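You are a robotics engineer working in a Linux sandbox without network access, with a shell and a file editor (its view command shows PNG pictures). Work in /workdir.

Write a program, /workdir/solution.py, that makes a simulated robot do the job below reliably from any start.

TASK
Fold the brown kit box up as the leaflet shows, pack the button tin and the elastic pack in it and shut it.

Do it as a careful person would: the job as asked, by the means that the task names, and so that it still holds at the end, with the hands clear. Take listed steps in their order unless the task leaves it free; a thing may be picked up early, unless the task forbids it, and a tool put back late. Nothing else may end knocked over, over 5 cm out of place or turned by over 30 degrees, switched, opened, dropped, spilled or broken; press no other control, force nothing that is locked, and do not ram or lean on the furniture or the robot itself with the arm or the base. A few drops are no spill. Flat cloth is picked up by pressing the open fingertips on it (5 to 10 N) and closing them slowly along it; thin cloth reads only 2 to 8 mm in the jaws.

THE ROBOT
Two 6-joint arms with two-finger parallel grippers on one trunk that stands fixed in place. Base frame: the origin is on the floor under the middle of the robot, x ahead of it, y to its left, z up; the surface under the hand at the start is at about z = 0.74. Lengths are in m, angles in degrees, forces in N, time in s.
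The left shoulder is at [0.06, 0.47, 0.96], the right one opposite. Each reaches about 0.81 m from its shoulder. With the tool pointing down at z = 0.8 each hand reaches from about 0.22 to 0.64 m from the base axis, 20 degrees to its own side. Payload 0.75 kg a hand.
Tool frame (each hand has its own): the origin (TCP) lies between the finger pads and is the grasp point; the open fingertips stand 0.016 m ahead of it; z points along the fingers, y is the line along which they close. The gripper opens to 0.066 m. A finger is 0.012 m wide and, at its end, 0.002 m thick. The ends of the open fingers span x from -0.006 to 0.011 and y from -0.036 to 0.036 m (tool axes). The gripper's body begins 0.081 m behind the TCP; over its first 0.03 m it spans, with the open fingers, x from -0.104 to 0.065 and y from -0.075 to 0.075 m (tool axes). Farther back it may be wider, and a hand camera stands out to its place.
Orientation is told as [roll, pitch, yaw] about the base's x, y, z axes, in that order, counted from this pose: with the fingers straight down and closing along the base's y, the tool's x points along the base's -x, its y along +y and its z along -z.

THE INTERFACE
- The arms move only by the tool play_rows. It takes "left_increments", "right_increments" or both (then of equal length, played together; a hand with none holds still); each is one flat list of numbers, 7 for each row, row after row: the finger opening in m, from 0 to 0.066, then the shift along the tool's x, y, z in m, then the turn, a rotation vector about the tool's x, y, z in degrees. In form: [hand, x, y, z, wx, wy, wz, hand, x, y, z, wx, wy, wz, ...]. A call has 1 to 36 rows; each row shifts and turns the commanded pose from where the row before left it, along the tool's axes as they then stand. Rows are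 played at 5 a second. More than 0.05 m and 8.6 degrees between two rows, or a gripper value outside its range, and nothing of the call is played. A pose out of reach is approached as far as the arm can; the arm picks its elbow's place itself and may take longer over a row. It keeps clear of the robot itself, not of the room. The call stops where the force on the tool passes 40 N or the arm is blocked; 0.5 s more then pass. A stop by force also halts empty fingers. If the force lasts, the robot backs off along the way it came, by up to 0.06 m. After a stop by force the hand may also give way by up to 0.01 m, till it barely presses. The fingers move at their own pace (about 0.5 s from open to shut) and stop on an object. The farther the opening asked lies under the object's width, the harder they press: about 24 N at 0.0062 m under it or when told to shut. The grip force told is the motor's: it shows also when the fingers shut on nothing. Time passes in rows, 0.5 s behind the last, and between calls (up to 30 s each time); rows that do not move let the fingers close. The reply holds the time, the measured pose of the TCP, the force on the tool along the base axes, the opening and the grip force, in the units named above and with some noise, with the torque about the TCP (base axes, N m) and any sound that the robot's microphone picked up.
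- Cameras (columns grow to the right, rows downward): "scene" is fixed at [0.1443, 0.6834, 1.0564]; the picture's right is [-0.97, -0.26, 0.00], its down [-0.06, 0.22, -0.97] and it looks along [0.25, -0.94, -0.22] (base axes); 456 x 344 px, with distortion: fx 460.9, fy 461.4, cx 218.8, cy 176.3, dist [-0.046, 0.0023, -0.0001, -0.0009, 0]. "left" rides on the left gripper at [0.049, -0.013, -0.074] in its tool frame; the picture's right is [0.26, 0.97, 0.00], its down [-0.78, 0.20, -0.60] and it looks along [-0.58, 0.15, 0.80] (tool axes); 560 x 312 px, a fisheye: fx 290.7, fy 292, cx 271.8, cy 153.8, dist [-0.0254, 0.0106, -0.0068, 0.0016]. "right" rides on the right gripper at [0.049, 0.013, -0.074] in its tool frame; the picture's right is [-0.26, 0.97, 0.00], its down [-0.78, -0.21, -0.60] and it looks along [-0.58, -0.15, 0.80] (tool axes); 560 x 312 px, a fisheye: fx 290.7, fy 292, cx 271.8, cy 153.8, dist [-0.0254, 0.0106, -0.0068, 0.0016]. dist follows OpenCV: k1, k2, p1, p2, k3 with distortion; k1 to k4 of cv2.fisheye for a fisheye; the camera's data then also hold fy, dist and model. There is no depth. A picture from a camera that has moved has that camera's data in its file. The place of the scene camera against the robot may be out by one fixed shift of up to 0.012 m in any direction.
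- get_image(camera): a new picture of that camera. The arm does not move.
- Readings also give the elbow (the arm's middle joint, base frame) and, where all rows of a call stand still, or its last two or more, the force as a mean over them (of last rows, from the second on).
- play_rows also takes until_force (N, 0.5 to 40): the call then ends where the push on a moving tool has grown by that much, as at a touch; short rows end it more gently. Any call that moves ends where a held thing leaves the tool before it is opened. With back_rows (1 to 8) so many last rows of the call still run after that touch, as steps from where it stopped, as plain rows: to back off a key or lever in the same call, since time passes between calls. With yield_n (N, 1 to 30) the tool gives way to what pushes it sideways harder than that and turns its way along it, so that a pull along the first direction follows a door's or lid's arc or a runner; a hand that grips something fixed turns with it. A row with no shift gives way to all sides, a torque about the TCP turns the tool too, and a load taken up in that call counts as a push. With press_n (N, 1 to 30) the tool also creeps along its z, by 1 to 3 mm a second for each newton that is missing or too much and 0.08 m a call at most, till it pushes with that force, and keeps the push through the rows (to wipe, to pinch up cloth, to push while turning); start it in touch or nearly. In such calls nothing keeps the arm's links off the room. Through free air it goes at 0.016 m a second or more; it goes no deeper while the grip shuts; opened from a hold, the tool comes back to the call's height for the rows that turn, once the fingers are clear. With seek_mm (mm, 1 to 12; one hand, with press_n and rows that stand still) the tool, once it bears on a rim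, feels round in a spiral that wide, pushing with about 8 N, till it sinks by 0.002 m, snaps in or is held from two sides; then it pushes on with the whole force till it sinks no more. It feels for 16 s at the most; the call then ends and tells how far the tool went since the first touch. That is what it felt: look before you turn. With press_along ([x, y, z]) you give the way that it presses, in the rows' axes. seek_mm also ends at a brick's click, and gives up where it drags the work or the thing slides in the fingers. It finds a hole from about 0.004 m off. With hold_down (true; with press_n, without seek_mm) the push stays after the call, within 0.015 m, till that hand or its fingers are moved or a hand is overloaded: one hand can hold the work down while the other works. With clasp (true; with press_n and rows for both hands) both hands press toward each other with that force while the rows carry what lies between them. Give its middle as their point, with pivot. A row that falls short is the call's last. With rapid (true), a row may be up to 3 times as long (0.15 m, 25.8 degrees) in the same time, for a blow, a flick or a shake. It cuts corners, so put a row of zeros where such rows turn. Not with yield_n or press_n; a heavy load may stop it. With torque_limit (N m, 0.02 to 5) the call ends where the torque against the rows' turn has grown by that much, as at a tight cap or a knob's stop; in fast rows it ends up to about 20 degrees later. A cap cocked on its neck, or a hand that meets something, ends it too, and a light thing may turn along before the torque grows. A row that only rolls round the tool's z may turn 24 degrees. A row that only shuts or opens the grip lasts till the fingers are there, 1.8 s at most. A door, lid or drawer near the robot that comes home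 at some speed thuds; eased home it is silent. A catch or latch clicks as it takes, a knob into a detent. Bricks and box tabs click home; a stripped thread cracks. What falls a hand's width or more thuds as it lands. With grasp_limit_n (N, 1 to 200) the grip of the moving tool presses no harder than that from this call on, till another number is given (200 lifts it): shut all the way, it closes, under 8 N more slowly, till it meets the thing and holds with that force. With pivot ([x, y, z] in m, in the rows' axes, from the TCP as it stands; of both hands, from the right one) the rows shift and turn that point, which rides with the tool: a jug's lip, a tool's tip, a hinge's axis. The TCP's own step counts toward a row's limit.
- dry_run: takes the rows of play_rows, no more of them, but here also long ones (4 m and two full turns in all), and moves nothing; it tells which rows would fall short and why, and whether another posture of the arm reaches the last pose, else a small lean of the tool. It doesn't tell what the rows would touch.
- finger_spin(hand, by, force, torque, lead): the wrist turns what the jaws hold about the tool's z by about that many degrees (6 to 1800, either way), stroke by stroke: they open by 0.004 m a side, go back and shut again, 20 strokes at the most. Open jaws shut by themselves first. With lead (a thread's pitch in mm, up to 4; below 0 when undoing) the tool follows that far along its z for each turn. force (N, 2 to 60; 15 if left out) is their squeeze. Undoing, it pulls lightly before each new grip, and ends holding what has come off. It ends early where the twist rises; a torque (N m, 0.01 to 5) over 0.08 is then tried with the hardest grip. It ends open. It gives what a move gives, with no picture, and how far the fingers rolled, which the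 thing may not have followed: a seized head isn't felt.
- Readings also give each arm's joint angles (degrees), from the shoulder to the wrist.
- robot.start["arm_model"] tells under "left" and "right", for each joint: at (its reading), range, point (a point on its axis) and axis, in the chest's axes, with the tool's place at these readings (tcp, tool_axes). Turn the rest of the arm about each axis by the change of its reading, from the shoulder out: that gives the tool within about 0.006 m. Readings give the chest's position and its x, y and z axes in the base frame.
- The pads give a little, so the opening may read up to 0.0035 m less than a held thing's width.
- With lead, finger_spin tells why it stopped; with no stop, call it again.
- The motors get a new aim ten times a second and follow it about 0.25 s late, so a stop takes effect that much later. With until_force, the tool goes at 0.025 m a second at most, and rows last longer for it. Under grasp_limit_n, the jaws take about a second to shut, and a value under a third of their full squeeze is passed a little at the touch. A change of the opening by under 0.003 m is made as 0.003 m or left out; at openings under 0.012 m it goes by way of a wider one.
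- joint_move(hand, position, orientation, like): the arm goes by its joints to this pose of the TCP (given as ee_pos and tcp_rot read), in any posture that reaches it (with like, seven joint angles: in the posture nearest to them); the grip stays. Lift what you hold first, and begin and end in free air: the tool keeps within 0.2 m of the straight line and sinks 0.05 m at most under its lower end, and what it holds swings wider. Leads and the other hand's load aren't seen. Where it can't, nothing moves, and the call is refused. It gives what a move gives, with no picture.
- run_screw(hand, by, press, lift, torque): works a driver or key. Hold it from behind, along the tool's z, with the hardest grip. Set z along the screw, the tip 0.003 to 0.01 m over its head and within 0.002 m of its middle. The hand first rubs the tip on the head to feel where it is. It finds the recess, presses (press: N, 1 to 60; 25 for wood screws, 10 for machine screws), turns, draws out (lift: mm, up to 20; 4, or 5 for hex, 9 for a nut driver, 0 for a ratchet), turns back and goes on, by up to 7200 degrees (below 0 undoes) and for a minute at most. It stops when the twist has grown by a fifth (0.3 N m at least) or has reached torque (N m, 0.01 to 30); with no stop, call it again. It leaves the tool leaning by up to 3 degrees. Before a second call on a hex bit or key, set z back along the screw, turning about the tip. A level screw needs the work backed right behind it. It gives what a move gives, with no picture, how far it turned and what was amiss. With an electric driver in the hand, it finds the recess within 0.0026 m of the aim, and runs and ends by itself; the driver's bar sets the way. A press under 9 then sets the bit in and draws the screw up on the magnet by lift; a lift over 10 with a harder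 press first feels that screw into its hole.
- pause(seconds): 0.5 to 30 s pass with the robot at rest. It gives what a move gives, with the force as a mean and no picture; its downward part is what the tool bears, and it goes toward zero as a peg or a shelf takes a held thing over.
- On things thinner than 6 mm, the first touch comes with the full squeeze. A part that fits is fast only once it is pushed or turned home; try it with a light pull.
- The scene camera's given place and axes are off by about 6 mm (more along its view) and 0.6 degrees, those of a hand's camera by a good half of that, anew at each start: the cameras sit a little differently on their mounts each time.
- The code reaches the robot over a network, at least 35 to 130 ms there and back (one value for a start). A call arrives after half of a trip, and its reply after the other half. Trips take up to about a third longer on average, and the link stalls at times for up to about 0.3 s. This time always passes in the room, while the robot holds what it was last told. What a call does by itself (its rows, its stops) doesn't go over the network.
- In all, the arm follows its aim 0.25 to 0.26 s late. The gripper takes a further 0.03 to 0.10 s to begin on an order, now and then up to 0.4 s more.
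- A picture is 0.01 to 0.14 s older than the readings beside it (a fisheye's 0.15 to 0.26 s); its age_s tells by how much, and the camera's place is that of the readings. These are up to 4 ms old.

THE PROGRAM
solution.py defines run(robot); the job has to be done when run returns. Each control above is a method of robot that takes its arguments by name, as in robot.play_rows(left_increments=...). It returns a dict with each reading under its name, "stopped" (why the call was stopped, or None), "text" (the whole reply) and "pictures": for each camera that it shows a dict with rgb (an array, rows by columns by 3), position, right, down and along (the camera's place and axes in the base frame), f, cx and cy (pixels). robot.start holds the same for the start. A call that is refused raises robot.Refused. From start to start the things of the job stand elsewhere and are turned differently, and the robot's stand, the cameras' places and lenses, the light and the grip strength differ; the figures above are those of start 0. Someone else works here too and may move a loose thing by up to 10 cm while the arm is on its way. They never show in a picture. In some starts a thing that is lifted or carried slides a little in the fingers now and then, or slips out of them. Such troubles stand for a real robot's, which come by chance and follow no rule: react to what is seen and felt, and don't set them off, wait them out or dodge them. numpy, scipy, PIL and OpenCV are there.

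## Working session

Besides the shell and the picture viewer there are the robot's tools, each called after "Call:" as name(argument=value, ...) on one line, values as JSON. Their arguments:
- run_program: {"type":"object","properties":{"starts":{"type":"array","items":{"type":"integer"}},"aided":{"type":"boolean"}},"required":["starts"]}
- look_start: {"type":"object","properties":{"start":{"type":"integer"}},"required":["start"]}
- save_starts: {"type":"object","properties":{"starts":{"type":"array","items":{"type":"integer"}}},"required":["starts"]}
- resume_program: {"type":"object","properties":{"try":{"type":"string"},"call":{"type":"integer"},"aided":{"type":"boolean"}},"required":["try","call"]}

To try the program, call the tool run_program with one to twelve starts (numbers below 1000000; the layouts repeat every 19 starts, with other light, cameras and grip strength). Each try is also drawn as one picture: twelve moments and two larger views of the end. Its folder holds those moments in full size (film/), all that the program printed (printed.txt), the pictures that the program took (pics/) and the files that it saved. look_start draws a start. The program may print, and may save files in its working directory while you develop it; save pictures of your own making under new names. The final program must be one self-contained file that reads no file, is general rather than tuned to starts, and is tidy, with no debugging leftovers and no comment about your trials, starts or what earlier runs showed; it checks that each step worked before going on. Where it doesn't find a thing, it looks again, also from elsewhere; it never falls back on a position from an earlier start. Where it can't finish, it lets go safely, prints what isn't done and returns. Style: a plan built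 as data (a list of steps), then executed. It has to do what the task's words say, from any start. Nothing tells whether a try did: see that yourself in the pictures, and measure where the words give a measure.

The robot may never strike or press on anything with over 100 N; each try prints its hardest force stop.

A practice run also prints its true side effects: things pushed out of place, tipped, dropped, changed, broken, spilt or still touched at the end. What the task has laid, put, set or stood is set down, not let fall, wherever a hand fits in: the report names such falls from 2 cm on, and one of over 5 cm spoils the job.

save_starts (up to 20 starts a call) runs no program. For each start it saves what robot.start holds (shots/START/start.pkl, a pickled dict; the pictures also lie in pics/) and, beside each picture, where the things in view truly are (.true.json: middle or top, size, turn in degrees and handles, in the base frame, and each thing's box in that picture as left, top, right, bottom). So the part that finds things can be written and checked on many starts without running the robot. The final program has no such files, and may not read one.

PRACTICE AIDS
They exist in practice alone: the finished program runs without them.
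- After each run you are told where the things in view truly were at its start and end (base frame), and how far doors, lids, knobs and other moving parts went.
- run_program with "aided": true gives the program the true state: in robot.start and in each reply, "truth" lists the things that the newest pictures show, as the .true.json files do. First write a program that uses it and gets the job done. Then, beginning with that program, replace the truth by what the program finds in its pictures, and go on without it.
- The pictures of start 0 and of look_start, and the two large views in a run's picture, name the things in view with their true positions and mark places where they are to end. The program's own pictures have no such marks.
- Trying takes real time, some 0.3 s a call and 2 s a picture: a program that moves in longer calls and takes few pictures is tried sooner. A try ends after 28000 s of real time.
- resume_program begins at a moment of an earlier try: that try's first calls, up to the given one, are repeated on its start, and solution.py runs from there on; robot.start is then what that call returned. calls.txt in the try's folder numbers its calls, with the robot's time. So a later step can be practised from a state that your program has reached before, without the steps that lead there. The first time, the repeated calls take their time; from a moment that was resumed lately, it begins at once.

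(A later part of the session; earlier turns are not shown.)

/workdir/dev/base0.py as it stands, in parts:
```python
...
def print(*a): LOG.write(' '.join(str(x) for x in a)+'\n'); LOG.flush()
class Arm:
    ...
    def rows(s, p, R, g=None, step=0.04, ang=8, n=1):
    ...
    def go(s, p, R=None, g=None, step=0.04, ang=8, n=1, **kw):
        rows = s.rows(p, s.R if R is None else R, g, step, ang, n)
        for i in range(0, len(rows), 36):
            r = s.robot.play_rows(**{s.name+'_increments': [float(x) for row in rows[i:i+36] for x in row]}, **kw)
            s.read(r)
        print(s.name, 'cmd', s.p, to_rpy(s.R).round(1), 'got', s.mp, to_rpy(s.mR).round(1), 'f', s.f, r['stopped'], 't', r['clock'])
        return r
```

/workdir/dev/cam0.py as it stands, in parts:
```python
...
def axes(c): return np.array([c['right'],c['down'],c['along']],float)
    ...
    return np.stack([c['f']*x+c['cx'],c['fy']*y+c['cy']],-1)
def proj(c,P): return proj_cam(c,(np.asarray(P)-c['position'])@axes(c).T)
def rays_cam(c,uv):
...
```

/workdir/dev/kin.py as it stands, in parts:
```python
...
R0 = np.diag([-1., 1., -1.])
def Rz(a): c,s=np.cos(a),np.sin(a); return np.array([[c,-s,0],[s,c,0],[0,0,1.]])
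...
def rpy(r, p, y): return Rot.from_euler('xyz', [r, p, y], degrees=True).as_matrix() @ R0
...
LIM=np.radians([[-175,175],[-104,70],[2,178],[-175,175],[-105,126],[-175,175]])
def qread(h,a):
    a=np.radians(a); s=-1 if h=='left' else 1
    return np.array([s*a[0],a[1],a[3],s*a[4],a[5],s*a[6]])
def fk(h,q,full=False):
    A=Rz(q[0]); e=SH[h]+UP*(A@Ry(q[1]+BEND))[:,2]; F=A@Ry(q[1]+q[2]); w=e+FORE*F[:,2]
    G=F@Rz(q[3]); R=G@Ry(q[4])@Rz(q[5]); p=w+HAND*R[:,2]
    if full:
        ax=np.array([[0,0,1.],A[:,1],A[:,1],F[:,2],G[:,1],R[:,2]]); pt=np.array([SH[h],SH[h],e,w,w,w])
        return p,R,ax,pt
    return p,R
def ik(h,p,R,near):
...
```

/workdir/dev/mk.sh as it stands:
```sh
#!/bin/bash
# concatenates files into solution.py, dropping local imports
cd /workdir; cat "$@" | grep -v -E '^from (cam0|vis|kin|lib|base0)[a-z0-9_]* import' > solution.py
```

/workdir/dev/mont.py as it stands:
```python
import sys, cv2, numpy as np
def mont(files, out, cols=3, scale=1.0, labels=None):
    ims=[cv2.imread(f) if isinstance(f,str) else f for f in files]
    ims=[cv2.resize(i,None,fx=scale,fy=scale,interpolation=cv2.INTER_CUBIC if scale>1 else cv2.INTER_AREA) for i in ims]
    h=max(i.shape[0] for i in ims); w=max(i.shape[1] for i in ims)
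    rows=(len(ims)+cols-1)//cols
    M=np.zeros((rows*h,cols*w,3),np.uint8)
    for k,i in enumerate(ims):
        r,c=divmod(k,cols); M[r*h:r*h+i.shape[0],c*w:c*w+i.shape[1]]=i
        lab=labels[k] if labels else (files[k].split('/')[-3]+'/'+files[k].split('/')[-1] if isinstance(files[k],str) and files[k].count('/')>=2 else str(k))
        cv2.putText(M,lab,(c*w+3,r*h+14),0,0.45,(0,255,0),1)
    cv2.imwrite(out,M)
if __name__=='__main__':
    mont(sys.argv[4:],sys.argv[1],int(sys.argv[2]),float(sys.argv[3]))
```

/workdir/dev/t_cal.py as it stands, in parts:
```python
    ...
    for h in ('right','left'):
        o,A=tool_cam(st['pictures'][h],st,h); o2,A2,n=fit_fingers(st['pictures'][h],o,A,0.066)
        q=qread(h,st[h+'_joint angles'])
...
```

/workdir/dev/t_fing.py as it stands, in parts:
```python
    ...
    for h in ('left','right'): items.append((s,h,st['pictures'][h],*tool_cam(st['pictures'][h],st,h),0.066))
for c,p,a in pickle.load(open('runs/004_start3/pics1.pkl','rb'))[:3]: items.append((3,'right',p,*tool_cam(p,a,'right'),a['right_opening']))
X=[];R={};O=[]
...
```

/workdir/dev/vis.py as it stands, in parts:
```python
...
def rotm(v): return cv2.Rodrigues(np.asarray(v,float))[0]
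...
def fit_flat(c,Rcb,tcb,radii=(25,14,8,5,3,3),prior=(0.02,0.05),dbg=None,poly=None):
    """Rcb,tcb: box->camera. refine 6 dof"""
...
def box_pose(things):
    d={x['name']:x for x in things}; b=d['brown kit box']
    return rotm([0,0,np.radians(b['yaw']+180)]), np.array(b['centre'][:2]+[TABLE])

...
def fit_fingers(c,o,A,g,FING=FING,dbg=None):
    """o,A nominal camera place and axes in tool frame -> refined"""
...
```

Call:
run_program(starts=[1], aided=true)

```text
start 1: the program ran to its end; ended at 58 s after 51 calls; force stops 0; side effects: none; picture: runs/006_start1/film.png
truly, at the start (base frame, m): brown kit box middle [0.375, -0.101, 0.741], turned 174.0 degrees; button tin middle [0.325, 0.238, 0.755], turned -22.0 degrees; brown kit box inside top [0.375, -0.102, 0.743], turned 174.0 degrees; elastic pack middle [0.362, 0.314, 0.755], turned -31.0 degrees; brown kit box front wall middle [0.387, 0.01, 0.741], turned to -0.0 degrees (shut 90.0, open 0.0); brown kit box right side middle [0.255, -0.088, 0.741], turned to 0.0 degrees (shut 90.0, open 0.0); brown kit box wall top middle [0.39, 0.038, 0.741], turned to -0.0 degrees (shut 90.0, open 0.0); brown kit box right front ear middle [0.267, 0.024, 0.741], turned to -0.0 degrees (shut 90.0, open 0.0); brown kit box inner wall middle [0.393, 0.065, 0.741], turned to -0.0 degrees (shut 90.0, open 0.0); brown kit box back wall middle [0.363, -0.211, 0.741], turned to -0.0 degrees (shut 90.0, open 0.0); brown kit box left side middle [0.496, -0.113, 0.741], turned to 0.0 degrees (shut 90.0, open 0.0); brown kit box right back ear middle [0.243, -0.198, 0.741], turned to 0.0 degrees (shut 90.0, open 0.0); brown kit box left front ear middle [0.508, -0.002, 0.741], turned to -0.0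 degrees (shut 90.0, open 0.0); notions tray middle [0.344, 0.276, 0.746], turned -26.0 degrees; brown kit box left back ear middle [0.484, -0.224, 0.741], turned to 0.0 degrees (shut 90.0, open 0.0); brown kit box lid middle [0.352, -0.317, 0.741], turned to 0.0 degrees (shut 90.0, open 0.0)
truly, at the end (base frame, m): brown kit box middle [0.375, -0.101, 0.741], turned 174.0 degrees; button tin middle [0.325, 0.238, 0.755], turned -22.0 degrees; brown kit box inside top [0.375, -0.102, 0.743], turned 174.0 degrees; elastic pack middle [0.362, 0.314, 0.755], turned -31.0 degrees; brown kit box left side middle [0.496, -0.113, 0.741], turned to 0.0 degrees (shut 90.0, open 0.0); brown kit box front wall middle [0.387, 0.01, 0.741], turned to -0.0 degrees (shut 90.0, open 0.0); brown kit box left front ear middle [0.508, -0.002, 0.741], turned to -0.0 degrees (shut 90.0, open 0.0); brown kit box wall top middle [0.39, 0.038, 0.741], turned to -0.0 degrees (shut 90.0, open 0.0); brown kit box back wall middle [0.363, -0.211, 0.741], turned to -0.0 degrees (shut 90.0, open 0.0); brown kit box left back ear middle [0.484, -0.224, 0.741], turned to 0.0 degrees (shut 90.0, open 0.0); brown kit box inner wall middle [0.393, 0.065, 0.741], turned to -0.0 degrees (shut 90.0, open 0.0); brown kit box right side middle [0.255, -0.088, 0.741], turned to 0.0 degrees (shut 90.0, open 0.0); brown kit box right front ear middle [0.267, 0.024, 0.741], turned to -0.0 degrees (shut 90.0, open 0.0); brown kit box right back ear middle [0.243, -0.198, 0.741], turned to 0.0 degrees (shut 90.0, open 0.0); brown kit box lid middle [0.352, -0.317, 0.741], turned to 0.0 degrees (shut 90.0, open 0.0); brown kit box left lid wing middle [0.462, -0.332, 0.741], turned to 0.0 degrees (shut 90.0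, open 0.0)
truly, parts that move: brown kit box front wall turns from 90 (shut) to 0 (open) degrees: -0 at the start, -0 to -0 on the way, -0 at the end; brown kit box right side turns from 90 (shut) to 0 (open) degrees: 0 at the start, 0 to 0 on the way, 0 at the end; brown kit box wall top turns from 90 (shut) to 0 (open) degrees: -0 at the start, -0 to -0 on the way, -0 at the end; brown kit box right front ear turns from 90 (shut) to 0 (open) degrees: -0 at the start, -0 to -0 on the way, -0 at the end; brown kit box inner wall turns from 90 (shut) to 0 (open) degrees: -0 at the start, -0 to -0 on the way, -0 at the end; brown kit box back wall turns from 90 (shut) to 0 (open) degrees: -0 at the start, -0 to -0 on the way, -0 at the end; brown kit box left side turns from 90 (shut) to 0 (open) degrees: 0 at the start, 0 to 0 on the way, 0 at the end; brown kit box right back ear turns from 90 (shut) to 0 (open) degrees: 0 at the start, 0 to 0 on the way, 0 at the end
```

```bash
cd /workdir; D=$(ls -d runs/* | tail -1); grep -v cmd $D/log.txt | cut -c1-100
```

```text
start 1.0 [-0.2  0.1  0. ] [-0.9, 0.8, 0.4] [-0.8, -2.8, -1.5] [55.0, 30.4, 0.0, 63.7, 0.1, 87.2, 54
start 2.1 [-0.2  0.1  0. ] [-0.9, 0.8, 0.4] [-1.4, -2.3, -0.9] [55.0, 30.4, 0.0, 63.7, 0.1, 87.2, 54
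zero 3.1 [-0.2  0.1  0.1] [-0.9, 0.8, 0.4] [-1.4, -2.5, -0.5] [54.9, 30.4, 0.0, 63.7, 0.1, 87.2, 54.
move 4.5 [-0.6  4.6  7.1] [0.5, -0.3, 0.0] [-0.8, 0.8, 2.5] [49.5, 36.2, 0.0, 81.6, 0.1, 61.7, 49.5]
pause 5.5 [-0.6  4.8  6.1] [0.5, -0.3, 0.0] [0.1, 0.7, 3.1] [49.5, 36.3, 0.0, 81.7, 0.1, 61.5, 49.4]
pause 6.5 [-0.6  4.7  5.9] [0.5, -0.3, 0.0] [0.1, 1.2, 3.1] [49.5, 36.3, 0.0, 81.7, 0.1, 61.5, 49.4]
pause 8.1 [-0.7  4.5  5.6] [0.4, -0.3, 0.0] [-0.1, 0.1, 3.7] [49.5, 36.3, 0.0, 81.7, 0.1, 61.5, 49.4
pause 11.6 [-0.9  4.   4.9] [0.3, -0.2, 0.0] [-0.7, 0.2, 2.7] [49.5, 36.4, 0.0, 81.8, 0.1, 61.4, 49.
zero 12.6 [-0.9  3.9  4.8] [0.3, -0.2, 0.0] [-0.6, -0.4, 1.8] [49.5, 36.4, 0.0, 81.8, 0.1, 61.4, 49.
move 13.5 [-2.1  0.   3.9] [0.0, 0.0, 0.5] [-6.5, -9.5, 1.8] [52.9, 43.4, 0.0, 68.9, 0.1, 67.8, 52.3
pause 14.5 [-1.7  0.5  3.7] [-0.1, 0.0, 0.5] [-8.3, -9.4, 1.6] [52.9, 43.5, 0.0, 68.6, 0.0, 68.0, 52
pause 15.6 [-1.8  0.4  3.9] [0.0, 0.0, 0.5] [-5.9, -9.1, 0.4] [52.9, 43.5, 0.0, 68.6, 0.0, 68.0, 52.
pause 17.1 [-1.7  0.5  3.9] [0.0, 0.0, 0.5] [-6.4, -8.5, 0.5] [52.9, 43.6, 0.0, 68.5, 0.0, 68.0, 52.
pause 20.6 [-1.6  0.7  3.7] [0.0, 0.0, 0.5] [-4.3, -5.9, 1.7] [52.9, 43.6, 0.0, 68.5, 0.0, 68.0, 52.
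zero 21.6 [-1.6  0.7  3.7] [0.0, 0.0, 0.5] [-4.2, -5.4, 1.7] [52.9, 43.6, 0.0, 68.5, 0.0, 68.0, 52.3
move 22.6 [-1.4 -1.5 -5.6] [-0.4, 0.6, -0.2] [7.9, 9.0, -4.0] [49.1, 37.3, 0.0, 82.4, 0.3, 61.1, 49.
pause 23.6 [-2.1 -2.2 -5.8] [-0.4, 0.7, -0.2] [7.8, 8.8, -4.0] [49.1, 37.2, 0.0, 82.7, 0.3, 61.0, 49
pause 24.6 [-2.2 -2.2 -5.7] [-0.4, 0.7, -0.2] [7.5, 9.0, -3.8] [49.1, 37.1, 0.0, 82.7, 0.3, 61.0, 49
pause 26.2 [-2.2 -2.3 -5.5] [-0.4, 0.7, -0.2] [5.8, 7.8, -3.1] [49.1, 37.1, 0.0, 82.7, 0.3, 60.9, 49
pause 29.7 [-2.5 -2.3 -5.4] [-0.4, 0.7, -0.2] [5.5, 6.8, -2.7] [49.1, 37.0, 0.0, 82.8, 0.3, 60.9, 49
zero 30.6 [-2.5 -2.4 -5.3] [-0.4, 0.7, -0.2] [6.0, 6.3, -3.7] [49.1, 37.0, 0.0, 82.8, 0.3, 60.9, 49.
move 31.6 [-3.4 -1.2  1.8] [0.2, 0.2, -0.3] [-7.9, -7.5, 0.7] [45.1, 42.1, 0.0, 71.6, 0.4, 66.3, 45.
pause 32.6 [-3.3 -0.7  2.6] [0.2, 0.2, -0.2] [-8.4, -8.6, 0.7] [45.1, 42.2, 0.0, 71.3, 0.4, 66.5, 45
pause 33.7 [-3.2 -0.6  2.7] [0.2, 0.2, -0.2] [-8.2, -7.8, 1.9] [45.1, 42.2, 0.0, 71.3, 0.4, 66.5, 45
pause 35.2 [-3.1 -0.5  2.7] [0.2, 0.2, -0.2] [-7.9, -7.0, 0.9] [45.1, 42.2, 0.0, 71.3, 0.4, 66.5, 45
pause 38.7 [-2.8 -0.2  2.7] [0.3, 0.2, -0.2] [-5.5, -5.9, 0.5] [45.0, 42.3, 0.0, 71.2, 0.4, 66.5, 45
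zero 39.7 [-2.7 -0.3  2.6] [0.3, 0.2, -0.2] [-6.4, -5.3, 1.1] [45.0, 42.3, 0.0, 71.2, 0.4, 66.5, 45.
step[-2, 0, 0] 40.4 [-0.7 -0.3  2.6] [0.3, 0.2, -0.2] [-1.7, -1.1, 1.1] [45.0, 42.3, 0.0, 71.1, 0.4,
step[-2, 0, 0] 41.2 [1.5 0.  2.3] [0.4, 0.1, -0.2] [3.6, 2.5, 1.4] [45.0, 42.3, 0.0, 71.2, 0.4, 66.3
step[-2, 0, 0] 41.9 [2.1 0.6 1.7] [0.3, 0.2, 0.0] [4.1, 4.3, 1.7] [45.2, 42.3, 0.0, 71.4, 0.4, 66.3,
step[-2, 0, 0] 42.7 [ 2.1 -0.8 -1.1] [0.1, 0.4, 0.0] [6.7, 5.8, -0.7] [45.2, 42.3, 0.0, 71.9, 0.4, 6
step[-2, 0, 0] 43.4 [ 1.7 -1.6 -3.9] [-0.1, 0.6, 0.1] [7.8, 7.7, -1.4] [45.4, 42.3, 0.0, 72.6, 0.4, 
step[-2, 0, 0] 44.2 [-0.1 -1.5 -7.1] [-0.3, 0.8, 0.1] [9.5, 8.8, -3.7] [45.7, 42.3, 0.0, 73.3, 0.4, 
step[0, 2, 0] 44.9 [-1.4 -2.2 -7.3] [-0.3, 0.8, 0.1] [1.8, 1.0, -3.6] [45.9, 42.3, 0.0, 73.3, 0.4, 6
step[0, 2, 0] 45.7 [-1.4 -4.3 -6.4] [-0.4, 0.9, 0.1] [-2.2, -3.2, -2.0] [45.9, 42.3, 0.0, 73.2, 0.4,
step[0, 2, 0] 46.4 [-0.3 -2.7 -2.4] [0.0, 0.5, 0.1] [-4.6, -7.0, -1.0] [46.1, 42.2, 0.0, 72.3, 0.4, 
step[0, 2, 0] 47.2 [-0.3 -2.7 -0.8] [0.1, 0.4, 0.0] [-6.6, -7.3, -0.7] [46.2, 42.3, 0.0, 72.0, 0.4, 
step[0, 2, 0] 47.9 [ 0.4 -2.7  1.8] [0.2, 0.3, 0.0] [-7.8, -9.4, 0.9] [46.3, 42.3, 0.0, 71.4, 0.4, 6
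step[0, 2, 0] 48.7 [ 0.1 -1.6  1.9] [0.3, 0.3, 0.0] [-7.7, -8.7, 1.4] [46.6, 42.6, 0.0, 70.7, 0.4, 6
step[0, 0, 2] 49.4 [ 0.1 -1.7  0.9] [0.1, 0.4, 0.0] [-7.3, -8.7, 0.4] [46.6, 42.7, 0.0, 70.4, 0.4, 6
step[0, 0, 2] 50.2 [-0.3 -2.1 -1. ] [0.0, 0.5, 0.0] [-5.5, -6.9, -1.3] [46.6, 42.7, 0.0, 70.4, 0.4, 
step[0, 0, 2] 50.9 [-0.7 -2.  -3. ] [-0.1, 0.6, 0.0] [-1.8, -3.9, -1.3] [46.6, 42.7, 0.0, 70.4, 0.4,
step[0, 0, 2] 51.6 [-1.1 -2.4 -4.7] [-0.2, 0.7, 0.0] [-4.7, -4.7, -1.7] [46.6, 42.7, 0.0, 70.3, 0.4,
step[0, 0, 2] 52.4 [-1.6 -3.2 -6.3] [-0.4, 0.9, 0.0] [-1.9, -2.8, -2.7] [46.6, 42.7, 0.0, 70.3, 0.4,
step[0, 0, 2] 53.1 [-1.6 -3.1 -7.1] [-0.5, 1.0, 0.0] [-2.6, -2.8, -3.8] [46.6, 42.7, 0.0, 70.0, 0.4,
step[0, 0, -2] 53.9 [ 0.1 -1.3 -2.7] [-0.2, 0.7, 0.0] [-3.3, -5.3, -2.4] [46.6, 42.7, 0.0, 69.5, 0.4
step[0, 0, -2] 54.6 [ 0.6 -0.5 -0.7] [-0.1, 0.6, 0.0] [-0.7, -1.6, -0.4] [46.6, 42.7, 0.0, 69.5, 0.4
step[0, 0, -2] 55.4 [1.1 0.5 1.2] [0.3, 0.3, 0.0] [2.7, 3.2, 1.1] [46.6, 42.7, 0.0, 69.5, 0.4, 67.8,
step[0, 0, -2] 56.1 [1.2 0.5 2. ] [0.4, 0.2, 0.0] [3.8, 3.4, 1.0] [46.6, 42.7, 0.0, 69.8, 0.4, 67.5,
step[0, 0, -2] 56.9 [1.6 0.9 3.9] [0.5, 0.0, 0.0] [2.2, 1.2, 1.9] [46.7, 42.7, 0.0, 69.8, 0.4, 67.3,
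step[0, 0, -2] 57.6 [2.  1.4 5.6] [0.6, 0.0, 0.0] [-0.4, -1.9, 2.4] [46.7, 42.7, 0.0, 69.8, 0.4, 67.
```

```bash
cd /workdir; python3 - <<'EOF'
import pickle,numpy as np,sys
sys.path.insert(0,'dev')
from kin import *
np.set_printoptions(precision=2,suppress=True,linewidth=170)
out=pickle.load(open('runs/006_start1/lag.pkl','rb'))
qp=None
for tag,p,R,r in out:
    if tag in('zero','start') or tag=='pause' and last!='move': last=tag; continue
    last=tag
    qm=qread('right',r['right_joint angles']); qm=ik('right',np.array(r['right_ee_pos']),rpy(*r['right_tcp_rot']),qm); qc=ik('right',p,R,qm)
    p_,R_,ax,pt=fk('right',qm,True); J=np.r_[np.cross(ax,p_-pt).T,ax.T]
    if tag!='move': print(tag[-10:].ljust(10),np.degrees(qc-qm),np.degrees(qm-qp) if qp is not None else '',J.T@np.r_[r['right_ft_force'],r['right_moment']])
    qp=qm
EOF
```

```text
pause      [-0.38  0.36  0.66 -0.11 -0.44 -0.33] [ 0.02  0.12 -0.01 -0.   -0.11  0.02] [ 0.1  -1.52 -0.94  0.16 -0.04  0.09]
pause      [-0.2   0.39  0.03  0.07 -0.5   0.27] [ 0.02  0.2  -0.35 -0.07  0.22  0.05] [ 0.6   0.76  3.37  0.21  2.4  -0.1 ]
pause      [ 0.09 -0.5  -0.34 -0.31  0.08  0.05] [-0.02 -0.11  0.25  0.09 -0.08 -0.07] [-0.12  0.32 -2.99 -0.03 -2.27  0.05]
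pause      [-0.09  0.79 -0.95 -0.31  0.17 -0.17] [ 0.03  0.01 -0.19 -0.    0.18 -0.07] [-0.12  1.21  3.57 -0.06  2.32  0.07]
[-2, 0, 0] [ 0.1   0.42 -0.25 -0.39 -0.1   0.06] [-0.04  0.09 -0.17  0.08  0.01 -0.07] [ 0.16 -0.16  0.47  0.08  0.54  0.06]
[-2, 0, 0] [ 0.25  0.14  0.22 -0.39 -0.14  0.21] [ 0.01 -0.    0.07 -0.   -0.21  0.01] [-0.42 -1.2  -1.64 -0.17 -0.74  0.01]
[-2, 0, 0] [ 0.25 -0.18  0.69 -0.39 -0.44  0.41] [ 0.16  0.04  0.05  0.    0.05 -0.04] [ 0.12 -1.63 -2.29 -0.03 -1.11 -0.07]
[-2, 0, 0] [ 0.36 -0.42  0.56 -0.39 -0.35  0.52] [ 0.05 -0.03  0.65  0.   -0.33  0.04] [-0.25 -0.78 -2.57 -0.22 -1.67 -0.11]
[-2, 0, 0] [ 0.4  -0.69  0.49 -0.39 -0.29  0.66] [ 0.13  0.    0.58  0.   -0.3   0.02] [ 0.03 -0.77 -3.11 -0.09 -2.11 -0.12]
[-2, 0, 0] [ 0.25 -0.94  0.28 -0.4  -0.12  0.52] [ 0.31 -0.02  0.71  0.01 -0.41  0.3 ] [-0.22  0.09 -3.17 -0.23 -2.5  -0.13]
p[0, 2, 0] [ 0.2  -0.69 -0.24 -0.4   0.15  0.47] [ 0.2   0.02 -0.    0.   -0.02  0.2 ] [-0.16  1.45  0.21 -0.2  -0.51 -0.15]
p[0, 2, 0] [ 0.36 -0.41 -0.58 -0.4   0.07  0.63] [-0.01 -0.   -0.19  0.    0.33 -0.01] [-0.24  1.48  1.69 -0.17  0.65 -0.09]
p[0, 2, 0] [ 0.32 -0.03 -0.45 -0.39  0.13  0.58] [ 0.19 -0.1  -0.67 -0.01  0.19  0.2 ] [-0.64  1.58  2.84 -0.34  1.54 -0.15]
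p[0, 2, 0] [ 0.32  0.21 -0.58 -0.39  0.16  0.48] [ 0.15  0.04 -0.42 -0.    0.23  0.26] [ 0.02  1.65  3.27 -0.13  1.87 -0.15]
p[0, 2, 0] [ 0.37  0.45 -0.47 -0.39 -0.04  0.53] [ 0.1   0.05 -0.65 -0.    0.45  0.1 ] [-0.28  1.12  3.56 -0.23  2.34 -0.15]
p[0, 2, 0] [ 0.29  0.39 -0.35 -0.46 -0.03  0.47] [ 0.23  0.35 -0.68  0.07  0.26  0.2 ] [-0.09  0.78  3.22 -0.14  2.23 -0.1 ]
p[0, 0, 2] [ 0.27  0.17 -0.14 -0.39 -0.24  0.42] [ 0.02  0.05 -0.3  -0.07  0.47  0.05] [-0.27  1.21  3.35 -0.15  2.13 -0.07]
p[0, 0, 2] [ 0.27  0.02 -0.25 -0.39 -0.11  0.43] [ 0.   -0.02  0.02  0.    0.14 -0.  ] [-0.27  1.78  3.05 -0.18  1.66 -0.11]
p[0, 0, 2] [ 0.23 -0.21 -0.24 -0.4  -0.04  0.39] [ 0.04  0.06 -0.11  0.    0.19  0.04] [-0.61  1.14  1.56 -0.29  0.72 -0.1 ]
p[0, 0, 2] [ 0.23 -0.33 -0.35 -0.4   0.05  0.39] [ 0.   -0.04  0.01  0.    0.17 -0.  ] [ 0.2   1.7   2.48 -0.01  1.23 -0.09]
p[0, 0, 2] [ 0.26 -0.48 -0.41 -0.41 -0.03  0.42] [-0.02 -0.02 -0.04  0.01  0.34 -0.03] [-0.17  1.77  1.71 -0.14  0.57 -0.11]
p[0, 0, 2] [ 0.25 -0.65 -0.24 -0.41 -0.16  0.41] [ 0.01  0.01 -0.27  0.    0.4   0.01] [ 0.09  2.42  2.17 -0.03  0.68 -0.1 ]
[0, 0, -2] [ 0.25 -0.49  0.36 -0.4  -0.5   0.4 ] [ 0.   -0.   -0.5  -0.01  0.08  0.01] [-0.56  1.97  2.48 -0.3   1.12 -0.08]
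[0, 0, -2] [ 0.23 -0.41  0.63 -0.4  -0.7   0.37] [ 0.02  0.09 -0.17 -0.   -0.06  0.02] [-0.21  0.54  0.74 -0.18  0.44 -0.1 ]
[0, 0, -2] [ 0.21 -0.12  0.47 -0.46 -0.34  0.38] [ 0.01 -0.13  0.26  0.06 -0.63 -0.01] [ 0.15 -1.03 -1.52  0.04 -0.74 -0.03]
[0, 0, -2] [ 0.22  0.04  0.34 -0.46 -0.23  0.39] [-0.01  0.01  0.22 -0.   -0.38 -0.01] [-0.14 -1.11 -1.78 -0.09 -0.92 -0.09]
[0, 0, -2] [ 0.19  0.23  0.36 -0.37 -0.23  0.33] [ 0.03 -0.03  0.07 -0.08 -0.25  0.06] [-0.38 -1.19 -1.15 -0.16 -0.35 -0.03]
[0, 0, -2] [ 0.21  0.3   0.59 -0.45 -0.45  0.38] [-0.02  0.1  -0.13  0.07 -0.04 -0.05] [-0.47 -0.91 -0.02 -0.24  0.46 -0.06]
```

```bash
cd /workdir; cat > dev/t_err.py <<'EOF'
import pickle,numpy as np,sys
sys.path.insert(0,'dev')
from kin import *
np.set_printoptions(precision=2,suppress=True,linewidth=190)
D=pickle.load(open('dev/cal_out.pkl','rb'))
def feats(d,mode):
    p,R,ax,pt=fk(d['h'],d['qm'],True); J=np.r_[np.cross(ax,p-pt).T,ax.T]
    cols=[J, np.r_[np.eye(3)[:,:2],np.zeros((3,2))]]
    w=pt[3]; e=pt[2]; cg=w+0.08*R[:,2]-0.01*R[:,0]
    tg=np.array([ (np.cross(cg-pt[j],[0,0,-9.])+ (np.cross((w+e)/2-pt[j],[0,0,-6.]) if j<3 else 0)+(np.cross((e+pt[1])/2-pt[j],[0,0,-8.]) if j<2 else 0))@ax[j] for j in range(6)])
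    if 'g' in mode: cols.append((J*tg)[:,1:5])
    if 'b' in mode: cols.append(J*np.sign(d['dq']))
    if 't' in mode: cols.append(np.r_[R,np.zeros((3,3))]); cols.append(np.r_[np.zeros((3,2)),R[:,:2]])
    if 's' in mode: cols.append((J*np.sign(tg))[:,3:5])
    if 'l' in mode: cols.append(J*(d['qc']-d['qm'])*57.3)
    return np.concatenate(cols,1)
for mode in ('','g','gt','gb','gl','gs','gbt'):
  print('mode',mode)
  for f in sorted({d['f'] for d in D}):
    for h in ('right','left'):
        S=[d for d in D if d['f']==f and d['h']==h and d['n']>50 and d['m']<0.3]
        W=np.r_[1,1,1,.15,.15,.15]*1000
        Y=np.array([np.r_[d['pt']-d['pm'],Rot.from_matrix(d['Rt']@d['Rm'].T).as_rotvec()]*W for d in S]); X=np.array([feats(d,mode)*W[:,None] for d in S])
        X2=X.reshape(-1,X.shape[2]); b=np.linalg.solve(X2.T@X2+np.eye(X2.shape[1])*400,X2.T@Y.ravel()); res=(Y-X@b)/W
        print('  ',len(S),h[0],'rms',(res.std(0)*np.r_[1e3,1e3,1e3,57.3,57.3,57.3]), np.degrees(np.delete(b,[6,7])) if mode in('g','gb') else ('raw',np.sqrt((Y**2).mean(0))/W*np.r_[1e3,1e3,1e3,57.3,57.3,57.3]) if mode=='' else '')
EOF
python3 dev/t_err.py
```

```text
mode 
   23 r rms [1.25 1.55 1.42 0.39 0.37 0.25] ('raw', array([2.35, 2.98, 2.59, 1.41, 1.02, 0.72]))
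   23 l rms [1.43 1.36 1.31 0.34 0.18 0.22] ('raw', array([4.42, 4.69, 5.62, 2.69, 2.19, 1.35]))
   25 r rms [1.76 1.88 1.59 0.3  0.43 0.31] ('raw', array([2.12, 2.56, 3.53, 0.43, 0.57, 0.65]))
   25 l rms [1.91 1.34 1.   0.33 0.43 0.32] ('raw', array([3.22, 3.78, 3.13, 1.24, 2.07, 2.97]))
   19 r rms [3.68 4.6  2.64 1.74 1.39 0.33] ('raw', array([4.37, 6.83, 4.38, 2.3 , 2.59, 2.25]))
   26 l rms [1.27 1.31 1.18 0.25 0.36 0.2 ] ('raw', array([5.13, 8.  , 2.51, 2.19, 1.83, 1.06]))
mode g
   23 r rms [1.23 1.49 1.34 0.4  0.39 0.24] [-0.39 -0.42  0.08  1.77 -0.96 -0.77  0.03  0.2  -0.05  0.04]
   23 l rms [1.4  1.35 1.3  0.34 0.19 0.22] [ 0.93 -0.4   0.11 -3.77 -0.74  1.43  0.02 -0.07 -0.24 -0.16]
   25 r rms [1.63 1.78 1.61 0.32 0.48 0.29] [ 0.17  0.14 -0.21  0.31 -0.74 -0.42  0.02  0.07 -0.55  0.6 ]
   25 l rms [1.88 1.33 0.98 0.35 0.43 0.32] [ 1.13 -0.12  0.46 -2.34  0.4  -1.11  0.01 -0.11 -0.2  -0.18]
   19 r rms [3.73 4.55 2.42 1.75 1.39 0.33] [ 0.28  2.04 -2.57 -3.28  0.49 -0.67 -0.13  0.26  0.16 -0.57]
   26 l rms [1.23 1.31 1.16 0.23 0.37 0.2 ] [-0.31 -0.2   0.44  0.24 -2.92 -0.2   0.05 -0.2  -0.04 -0.24]
mode gt
   23 r rms [1.28 1.41 1.23 0.34 0.33 0.21] 
   23 l rms [1.19 1.09 1.39 0.34 0.19 0.22] 
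   25 r rms [1.4  1.59 1.41 0.29 0.4  0.31] 
   25 l rms [1.55 1.14 1.13 0.29 0.4  0.31] 
   19 r rms [3.74 4.24 2.38 1.73 1.37 0.31] 
   26 l rms [1.23 1.18 1.08 0.2  0.33 0.2 ] 
mode gb
   23 r rms [1.15 1.39 1.25 0.42 0.4  0.24] [-0.42 -0.27 -0.12  1.75 -1.01 -0.79 -0.    0.31 -0.14  0.18  0.05  0.07  0.01 -0.03  0.12 -0.  ]
   23 l rms [1.34 1.35 1.3  0.35 0.19 0.21] [ 0.9  -0.45  0.34 -3.76 -0.76  1.4   0.03 -0.15 -0.26 -0.   -0.04 -0.04 -0.04 -0.06  0.02 -0.04]
   25 r rms [1.6  1.82 1.48 0.31 0.48 0.29] [ 0.16  0.5  -0.19  0.33 -0.69 -0.44 -0.02  0.02 -0.64  0.68  0.01  0.12  0.06 -0.03  0.04 -0.05]
   25 l rms [1.92 1.21 0.97 0.35 0.44 0.31] [ 1.12  0.06  0.16 -2.33  0.38 -1.13 -0.01 -0.02 -0.03 -0.31 -0.04  0.03  0.01  0.02 -0.   -0.04]
   19 r rms [3.71 4.51 2.22 1.74 1.31 0.42] [ 0.38  2.2  -3.39 -3.33  0.45 -0.69 -0.15  0.51  0.01 -1.04 -0.13  0.02  0.07 -0.06 -0.15  0.37]
   26 l rms [1.21 1.27 1.09 0.25 0.38 0.2 ] [-0.32  0.04  0.48  0.27 -2.94 -0.22  0.02 -0.19 -0.1  -0.24 -0.01  0.02 -0.04 -0.08 -0.04 -0.02]
mode gl
   23 r rms [1.08 1.45 1.16 0.36 0.37 0.25] 
   23 l rms [1.34 1.35 1.28 0.34 0.2  0.23] 
   25 r rms [1.45 1.76 1.62 0.33 0.48 0.27] 
   25 l rms [1.89 1.1  0.97 0.33 0.43 0.34] 
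   19 r rms [3.66 4.32 2.42 1.72 1.37 0.43] 
   26 l rms [1.2  1.19 1.11 0.27 0.35 0.2 ] 
mode gs
   23 r rms [1.27 1.46 1.35 0.39 0.38 0.24] 
   23 l rms [1.38 1.33 1.3  0.35 0.21 0.22] 
   25 r rms [1.63 1.73 1.58 0.34 0.48 0.29] 
   25 l rms [1.87 1.34 0.98 0.35 0.43 0.32] 
   19 r rms [3.66 4.3  2.36 1.82 1.42 0.32] 
   26 l rms [1.18 1.27 1.16 0.24 0.38 0.2 ] 
mode gbt
   23 r rms [1.2  1.26 1.11 0.37 0.34 0.2 ] 
   23 l rms [1.18 1.08 1.39 0.34 0.19 0.2 ] 
   25 r rms [1.39 1.62 1.24 0.29 0.39 0.31] 
   25 l rms [1.57 1.11 1.12 0.29 0.4  0.3 ] 
   19 r rms [3.62 4.15 2.29 1.71 1.33 0.4 ] 
   26 l rms [1.21 1.12 1.01 0.22 0.34 0.2 ] 
```

```bash
cd /workdir
cat > dev/lib.py <<'EOF'
import numpy as np, cv2, pickle, json
from cam0 import *
from vis import *
from kin import *
np.set_printoptions(precision=1, suppress=True, linewidth=200)
LOG=open('log.txt','w')
def log(*a): LOG.write(' '.join(str(x) for x in a)+'\n'); LOG.flush()
def rvec(R): return cv2.Rodrigues(R)[0].ravel()
TIP=np.array([0.0023,0,0.016])
BAND=np.radians([.28,.6,.52,.35,.25,.4])
def aim(lean,toward,cam):
    """fingers lean (deg from straight down) pointing toward azimuth; tool x toward azimuth cam (deg in box frame, 0=+u, 90=+v)"""
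    t=np.radians(toward)
    return rotm(np.radians(lean)*np.array([np.sin(t),-np.cos(t),0]))@Rz(np.radians(cam+180))@R0
class Hand:
    def __init__(s,W,name):
        s.W,s.name,s.robot=W,name,W.robot; st=s.robot.start
        s.q=qread(name,st[name+'_joint angles']); s.read(st)
        s.p,s.R=fk(name,s.q); s.g=st[name+'_opening']; s.qd=s.q.copy(); s.comp=np.zeros(6)
        s.x=np.zeros(9); s.P=np.diag(np.r_[np.radians([.7,.7,.7,2.5,2,1.5]),.004,.004,.002]**2); s.loc=np.zeros(3)
    def mount(s,c):
        p,R=fk(s.name,s.q); sg=-1 if s.name=='left' else 1
        s.o0=R.T@(c['position']-p); s.A0=axes(c)@R; u,_,vt=np.linalg.svd(s.A0); s.A0=u@vt
        s.o,s.A,n=fit_fingers(c,s.o0,s.A0,s.g)
    def read(s,r):
        n=s.name; s.q=ik(n,np.array(r[n+'_ee_pos']),rpy(*r[n+'_tcp_rot']),qread(n,r[n+'_joint angles'])); s.f=np.array(r[n+'_ft_force']); s.open=r[n+'_opening']
    def true(s,q=None):
        p,R=fk(s.name,(s.q if q is None else q)+s.x[:6]); return p+s.x[6:]+s.loc,R
    def tip(s,q=None):
        p,R=s.true(q); Rb,tb=s.W.B; return Rb.T@(p+R@TIP-tb)*1000,Rb.T@R
    def plan(s,way,speed=150,turn=35,ff=1):
        """way: list of (tip mm, R or None, opening mm or None) in box frame"""
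        Rb,tb=s.W.B; t0,Ra=s.tip(s.qd); rows=[]; g=s.g
        def emit(g):
            p,R=fk(s.name,s.qd+s.comp*ff)
            n=max(1,int(np.ceil(max(np.linalg.norm(p-s.p)/0.048,np.degrees(np.linalg.norm(rvec(s.R.T@R)))/8.4))))
            rv=rvec(s.R.T@R)/n; d=(p-s.p)/n
            for i in range(n): rows.append([g,*(s.R.T@d),*np.degrees(rv)]); s.R=s.R@rotm(rv)
            s.p,s.R=p,R
        for w in way:
            t1=np.array(w[0],float); R1=Ra if len(w)<2 or w[1] is None else w[1]
            if len(w)>2 and w[2] is not None: g=w[2]/1000
            rv=rvec(Ra.T@R1); n=max(1,int(np.ceil(max(np.linalg.norm(t1-t0)/speed,np.degrees(np.linalg.norm(rv))/turn)*5-0.01)))
            for k in range(1,n+1):
                R=Rb@Ra@rotm(rv*k/n); p=Rb@(t0+(t1-t0)*k/n)/1000+tb-R@TIP
                q=ik(s.name,p-s.x[6:]-s.loc,R,s.qd+s.x[:6])-s.x[:6]
                if (q<LIM[:,0]).any() or (q>LIM[:,1]).any() or q[2]<0.25: log('LIMIT',s.name,np.degrees(q))
                s.comp=np.clip(s.comp+6*(q-s.qd),-BAND,BAND); s.qd=q; emit(g)
            t0,Ra=t1,R1
        s.g=g
        emit(g); s.comp=s.comp*0.3; emit(g)
        return rows
    def go(s,*way,tag='',speed=150,turn=35,ff=1,**kw):
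        r=s.W.play({s.name:s.plan(way,speed,turn,ff)},**kw); s.W.report(tag,s); return r
    def look(s,fit=True):
        c=s.W.pic(s.name)
        if not fit: return
        Rb,tb=s.W.B; p,R=s.true(); At=s.A@R.T; eye=p+R@s.o; dbg={}
        Rc,tc,n,m=fit_flat(c,At@Rb,At@(tb-eye),radii=(30,18,10,5,3,3),dbg=dbg)
        eye=Rb@(-Rc.T@tc)+tb; Rt=(Rc@Rb.T).T@s.A; pt=eye-Rt@s.o
        s.loc[:]=0; p,R,ax,pts=fk(s.name,s.q+s.x[:6],True)
        J=np.r_[np.c_[np.cross(ax,p-pts).T,np.eye(3)],np.c_[ax.T,np.zeros((3,3))]]
        y=np.r_[pt-p-s.x[6:],rvec(Rt@R.T)]; N=np.diag(np.r_[[.0012]*3,[.005]*3]**2)
        if n>40:
            K=s.P@J.T@np.linalg.inv(J@s.P@J.T+N); s.x=s.x+K@y; s.P=s.P-K@J@s.P
        log('look',s.name,n,round(m,2),'innov',y[:3]*1000,np.degrees(y[3:]),'x',np.degrees(s.x[:6]),s.x[6:]*1000)
NAMES={'left side':'sL','right side':'sR','left front ear':'feL','right front ear':'feR','left back ear':'beL','right back ear':'beR','front wall':'F','wall top':'T','inner wall':'I','back wall':'B','lid':'Lid','left lid wing':'wL','right lid wing':'wR','lid flap':'Fl'}
class World:
    def __init__(s,robot):
        s.robot=robot; s.truth=robot.start['truth']; s.B=box_pose(s.truth); s.ang={}
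        s.L,s.R=Hand(s,'left'),Hand(s,'right'); s.pics=[]
        for h in (s.L,s.R):
            if h.name in robot.start['pictures']: h.mount(robot.start['pictures'][h.name])
    def play(s,rows,**kw):
        n=max(map(len,rows.values()))
        for r in rows.values(): r+=[[r[-1][0]]+[0]*6]*(n-len(r))
        for i in range(0,n,36):
            r=s.robot.play_rows(**{h+'_increments':[float(x) for row in v[i:i+36] for x in row] for h,v in rows.items()},**kw)
            s.L.read(r); s.R.read(r); s.last=r; s.truth=r['truth']
            if r['stopped']:
                log('STOP',r['stopped'])
                for h in (s.L,s.R):
                    if h.name in rows: h.p,h.R=fk(h.name,h.q); h.qd=h.q.copy(); h.comp[:]=0
                break
        return r
    def both(s,l,r,tag='',**kw):
        s.play({'left':s.L.plan(l,**kw),'right':s.R.plan(r,**kw)}); s.report(tag,s.L,s.R)
    def pic(s,c):
        r=s.robot.get_image(camera=c); s.truth=r['truth']; p=r['pictures'][c]
        s.pics.append(dict(cam=c,pic=p,truth=s.truth,B=s.B,hands={h.name:dict(q=h.q,x=h.x,o=h.o,A=h.A,g=h.open) for h in (s.L,s.R)})); return p
    def state(s):
        new={NAMES[t['name'][14:]]:t['now'] for t in s.truth if 'now' in t}; s.ang.update(new)
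        b=[t for t in s.truth if t['name']=='brown kit box']
        if b:
            Rb,tb=box_pose(s.truth); d=s.B[0].T@(tb-s.B[1])*1000
            bs='box %.0f %.0f z%.0f y%.0f t%.0f'%(d[0],d[1],b[0]['centre'][2]*1000-741,np.degrees(rvec(s.B[0].T@Rb)[2]),b[0].get('tilt',0))
        else: bs=''
        return bs+' '+' '.join('%s=%.0f'%(k,v) for k,v in sorted(new.items()) if abs(v)>0.5)
    def report(s,tag,*hs):
        ex=[l for l in s.last['text'].split('\n') if 'sound' in l or 'heard' in l]
        log(tag.ljust(6),' '.join('%s%s e%s f%s'%(h.name[0],h.tip()[0].round(0).astype(int),(h.tip()[0]-h.tip(h.qd)[0]).round(0).astype(int),h.f.round(0).astype(int)) for h in hs),s.state(),*ex)
    def rebox(s): s.B=box_pose(s.truth)
    def calibrate(s):
        L,R=s.L,s.R
        s.both([((-60,330,200),aim(0,0,180),66)],[((-30,-60,200),aim(0,0,180))]); R.look()
        R.go(((-30,-40,130),aim(20,120,-90))); R.look()
        R.go(((-60,-40,130),aim(25,0,-130))); R.look()
        s.both([((-30,60,150),aim(25,-90,180))],[((-50,-260,170),aim(0,0,-120))]); L.look()
        L.go(((-20,20,130),aim(30,-70,90))); L.look()
    def save(s): pickle.dump(s.pics,open('pics.pkl','wb'))
EOF
cat > dev/e1.py <<'EOF'
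def run(robot):
    W=World(robot); L,R=W.L,W.R; W.calibrate()
    L.go(((10,60,20),aim(35,-80,90),0)); L.go(((10,60,-10),),speed=30,tag='hold')
    A=aim(30,0,-90)
    R.go(((-160,-20,60),A,0)); R.go(((-156,-20,10),),speed=60); R.look(False); W.pic('scene')
    R.go(((-154,-20,-1),),speed=15,tag='down')
    R.go(((-144,-20,-1),),speed=15,tag='in')
    for th in (8,16,25,35,50,70,90):
        t=np.radians(th); r=47-th*0.1
        R.go(((-96.5-r*np.cos(t),-20,r*np.sin(t)-1),),speed=20,tag=str(th))
        if th==25: W.pic('scene'); R.look(False)
    for th in (90,110,130,150):
        t=np.radians(th); r=35
        R.go(((-96.5-r*np.cos(t)-2,-20,r*np.sin(t)+2),),speed=30,tag=str(th))
        R.go(((-130,-20,35),),speed=40,tag='back')
        W.last=robot.pause(seconds=3); W.truth=W.last['truth']; W.report('wait')
    W.pic('scene'); W.save()
EOF
echo 'dev/mk.sh dev/cam0.py dev/vis.py dev/kin.py dev/lib.py "$@"' > dev/x.sh; chmod +x dev/x.sh; dev/x.sh dev/e1.py
cat > dev/last.sh <<'EOF'
#!/bin/bash
cd /workdir; D=$(ls -d runs/* | tail -1); echo $D; cat $D/printed.txt | tail -5; cat $D/log.txt | tail -n +${1:-1}
EOF
chmod +x dev/last.sh
```

```text
(no output)
```

Call:
run_program(starts=[12], aided=true)

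```text
start 12: the program ran to its end; ended at 71 s after 40 calls; force stops 0; side effects: kit box is still touched; picture: runs/007_start12/film.png
truly, at the start (base frame, m): brown kit box middle [0.412, -0.047, 0.741], turned 164.0 degrees; button tin middle [0.44, 0.3, 0.755], turned 96.0 degrees; brown kit box inside top [0.412, -0.049, 0.743], turned 164.0 degrees; elastic pack middle [0.356, 0.297, 0.755], turned 87.0 degrees; brown kit box back wall middle [0.381, -0.154, 0.741], turned to -0.0 degrees (shut 90.0, open 0.0); brown kit box right back ear middle [0.265, -0.119, 0.741], turned to 0.0 degrees (shut 90.0, open 0.0); brown kit box right side middle [0.296, -0.013, 0.741], turned to 0.0 degrees (shut 90.0, open 0.0); notions tray middle [0.398, 0.299, 0.746], turned 92.0 degrees; brown kit box lid middle [0.351, -0.256, 0.741], turned to 0.0 degrees (shut 90.0, open 0.0); brown kit box right lid wing middle [0.243, -0.227, 0.741], turned to 0.0 degrees (shut 90.0, open 0.0); brown kit box front wall middle [0.444, 0.06, 0.741], turned to -0.0 degrees (shut 90.0, open 0.0); brown kit box right front ear middle [0.328, 0.095, 0.741], turned to -0.0 degrees (shut 90.0, open 0.0); brown kit box left back ear middle [0.497, -0.188, 0.741], turned to 0.0 degrees (shut 90.0, open 0.0); brown kit box left side middle [0.529, -0.081, 0.741], turned to 0.0 degrees (shut 90.0, open 0.0); brown kit box wall top middle [0.452, 0.086, 0.741], turned to -0.0 degrees (shut 90.0, open 0.0); brown kit box inner wall middle [0.459, 0.113, 0.741], turned to -0.0 degrees (shut 90.0, open 0.0)
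truly, at the end (base frame, m): brown kit box middle [0.417, -0.055, 0.741], turned 163.0 degrees; button tin middle [0.44, 0.3, 0.755], turned 96.0 degrees; brown kit box inside top [0.417, -0.056, 0.743], turned 163.0 degrees; elastic pack middle [0.356, 0.297, 0.755], turned 87.0 degrees; brown kit box front wall middle [0.45, 0.052, 0.742], turned to 0.0 degrees (shut 90.0, open 0.0); brown kit box wall top middle [0.458, 0.079, 0.742], turned to -0.0 degrees (shut 90.0, open 0.0); brown kit box right side middle [0.301, -0.019, 0.742], turned to 0.1 degrees (shut 90.0, open 0.0); brown kit box inner wall middle [0.466, 0.105, 0.742], turned to -0.0 degrees (shut 90.0, open 0.0); brown kit box left front ear middle [0.566, 0.018, 0.742], turned to 0.0 degrees (shut 90.0, open 0.0); brown kit box right back ear middle [0.269, -0.125, 0.742], turned to 0.1 degrees (shut 90.0, open 0.0); brown kit box left side middle [0.533, -0.09, 0.742], turned to 0.0 degrees (shut 90.0, open 0.0); brown kit box right front ear middle [0.334, 0.088, 0.742], turned to 0.0 degrees (shut 90.0, open 0.0); brown kit box back wall middle [0.385, -0.161, 0.741], turned to 0.0 degrees (shut 90.0, open 0.0); brown kit box left back ear middle [0.501, -0.196, 0.742], turned to 0.0 degrees (shut 90.0, open 0.0); brown kit box right lid wing middle [0.247, -0.233, 0.742], turned to 0.0 degrees (shut 90.0, open 0.0); brown kit box lid middle [0.354, -0.262, 0.741], turned to -0.0 degrees (shut 90.0, open 0.0)
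truly, parts that move: brown kit box back wall turns from 90 (shut) to 0 (open) degrees: -0 at the start, -0 to -0 on the way, 0 at the end; brown kit box right back ear turns from 90 (shut) to 0 (open) degrees: 0 at the start, 0 to 0.1 on the way, 0.1 at the end; brown kit box right side turns from 90 (shut) to 0 (open) degrees: 0 at the start, 0 to 0.1 on the way, 0.1 at the end; brown kit box lid turns from 90 (shut) to 0 (open) degrees: 0 at the start, 0 to 0 on the way, -0 at the end; brown kit box right lid wing turns from 90 (shut) to 0 (open) degrees: 0 at the start, 0 to 0 on the way, 0 at the end; brown kit box front wall turns from 90 (shut) to 0 (open) degrees: -0 at the start, -0 to -0 on the way, 0 at the end; brown kit box right front ear turns from 90 (shut) to 0 (open) degrees: -0 at the start, -0 to -0 on the way, 0 at the end; brown kit box left back ear turns from 90 (shut) to 0 (open) degrees: 0 at the start, 0 to 0 on the way, 0 at the end
```

```bash
cd /workdir; dev/last.sh
```

```text
runs/007_start12
       l[-59 329 198] e[ 1 -1 -2] f[-6  3 -2] r[-30 -62 199] e[ 0 -2 -1] f[-2 -2  0] box 0 0 z0 y0 t0 
look right 135 0.15 innov [ 0.6  1.2 -3.2] [ 0.2 -0.2  0.4] x [ 0.1  0.2  0.1  0.  -0.6 -0.4] [-0.  -0.2 -0.3]
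       r[-32 -39 129] e[-2  1 -1] f[0 1 1] box 0 0 z0 y0 t0 
look right 102 0.07 innov [-0.3 -5.7  1.7] [ 0.7 -0.1 -0. ] x [-0.2  0.1  0.4  0.3 -1.  -0.7] [-1.1 -2.4  0.5]
       r[-60 -40 131] e[0 0 1] f[-2 -6  0] box 0 0 z0 y0 t0 
look right 135 0.15 innov [-2.2  1.3 -2.7] [-0.4 -0.9 -0.2] x [-0.2  0.4 -0.1  0.  -0.8 -0.6] [-3.2 -2.7  0. ]
       l[-32  56 149] e[-2 -4 -1] f[-5  5  0] r[ -53 -258  171] e[-3  2  1] f[1 2 0] box 0 0 z0 y0 t0 
look left 114 0.09 innov [-1.2  0.6  2.9] [-1.1  2.5  2.6] x [ 0.5 -0.1  0.1 -2.2  0.3 -1.8] [-0.2  1.3  0.2]
       l[-22  22 121] e[-2  2 -9] f[ 4 -4  0] box 0 0 z0 y0 t0 
look left 136 0.13 innov [3.1 2.2 0.1] [ 0.1 -0.2  0.3] x [ 0.8 -0.2  0.3 -2.2  0.2 -1.6] [-0.5  0.4  0.5]
       l[10 61 17] e[ 0  1 -3] f[-2  2  1] box 0 0 z0 y0 t0 
hold   l[18 57  6] e[ 8 -3 16] f[ 1  2 12] box 7 -5 z0 y-1 t0 
       r[-155  -26   64] e[ 5 -6  4] f[ -1 -10   2] box 7 -5 z0 y-1 t0 
       r[-154  -24   53] e[ 2 -4 43] f[0 0 8] box 7 -5 z0 y-1 t0 
down   r[-154  -24   53] e[ 0 -4 54] f[-1 -1  8] box 7 -5 z0 y-1 t0 
in     r[-154  -23   53] e[-10  -3  54] f[-4 -2  6] box 7 -5 z0 y-1 t0 
8      r[-147  -29   53] e[-5 -9 48] f[-2  2  2] box 7 -5 z0 y-1 t0 
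16     r[-138  -34   55] e[  2 -14  43] f[-2 -3 -3] box 7 -5 z0 y-1 t0 
25     r[-135  -34   60] e[  2 -14  42] f[-1 -3 -4] box 7 -5 z0 y-1 t0 
35     r[-132  -34   64] e[  1 -14  40] f[ 0  1 -3] box 7 -5 z0 y-1 t0 
50     r[-122  -35   73] e[  1 -15  42] f[-1 -1 -3] box 7 -5 z0 y-1 t0 
70     r[-108  -34   81] e[  2 -14  44] f[-2 -5 -1] box 7 -5 z0 y-1 t0 
90     r[-93 -32  82] e[  4 -12  45] f[ 0 -2  0] box 7 -5 z0 y-1 t0 
90     r[-94 -33  82] e[  4 -13  45] f[1 1 0] box 7 -5 z0 y-1 t0 
back   r[-126  -36   79] e[  4 -16  44] f[-2 -7  0] box 7 -5 z0 y-1 t0 
wait    box 7 -5 z0 y-1 t0 
110    r[-84 -30  82] e[  2 -10  47] f[-1 -1  0] box 7 -5 z0 y-1 t0 
back   r[-128  -33   78] e[  2 -13  43] f[ 2  6 -2] box 7 -5 z0 y-1 t0 
wait    box 7 -5 z0 y-1 t0 
130    r[-74 -30  75] e[  2 -10  46] f[1 3 0] box 7 -5 z0 y-1 t0 
back   r[-127  -35   77] e[  3 -15  42] f[-1 -4 -3] box 7 -5 z0 y-1 t0 
wait    box 7 -5 z0 y-1 t0 
150    r[-66 -31  66] e[  2 -11  46] f[-1 -2  0] box 7 -5 z0 y-1 t0 
back   r[-128  -32   76] e[  2 -12  41] f[ 2  8 -4] box 7 -5 z0 y-1 t0 
wait    box 7 -6 z0 y-1 t0 
```

```bash
cd /workdir; D=$(ls -d runs/* | tail -1); python3 dev/mont.py v/a.png 2 1.5 $(ls $D/pics/*scene.png | sed -n 2,3p)
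```

```text
(no output)
```

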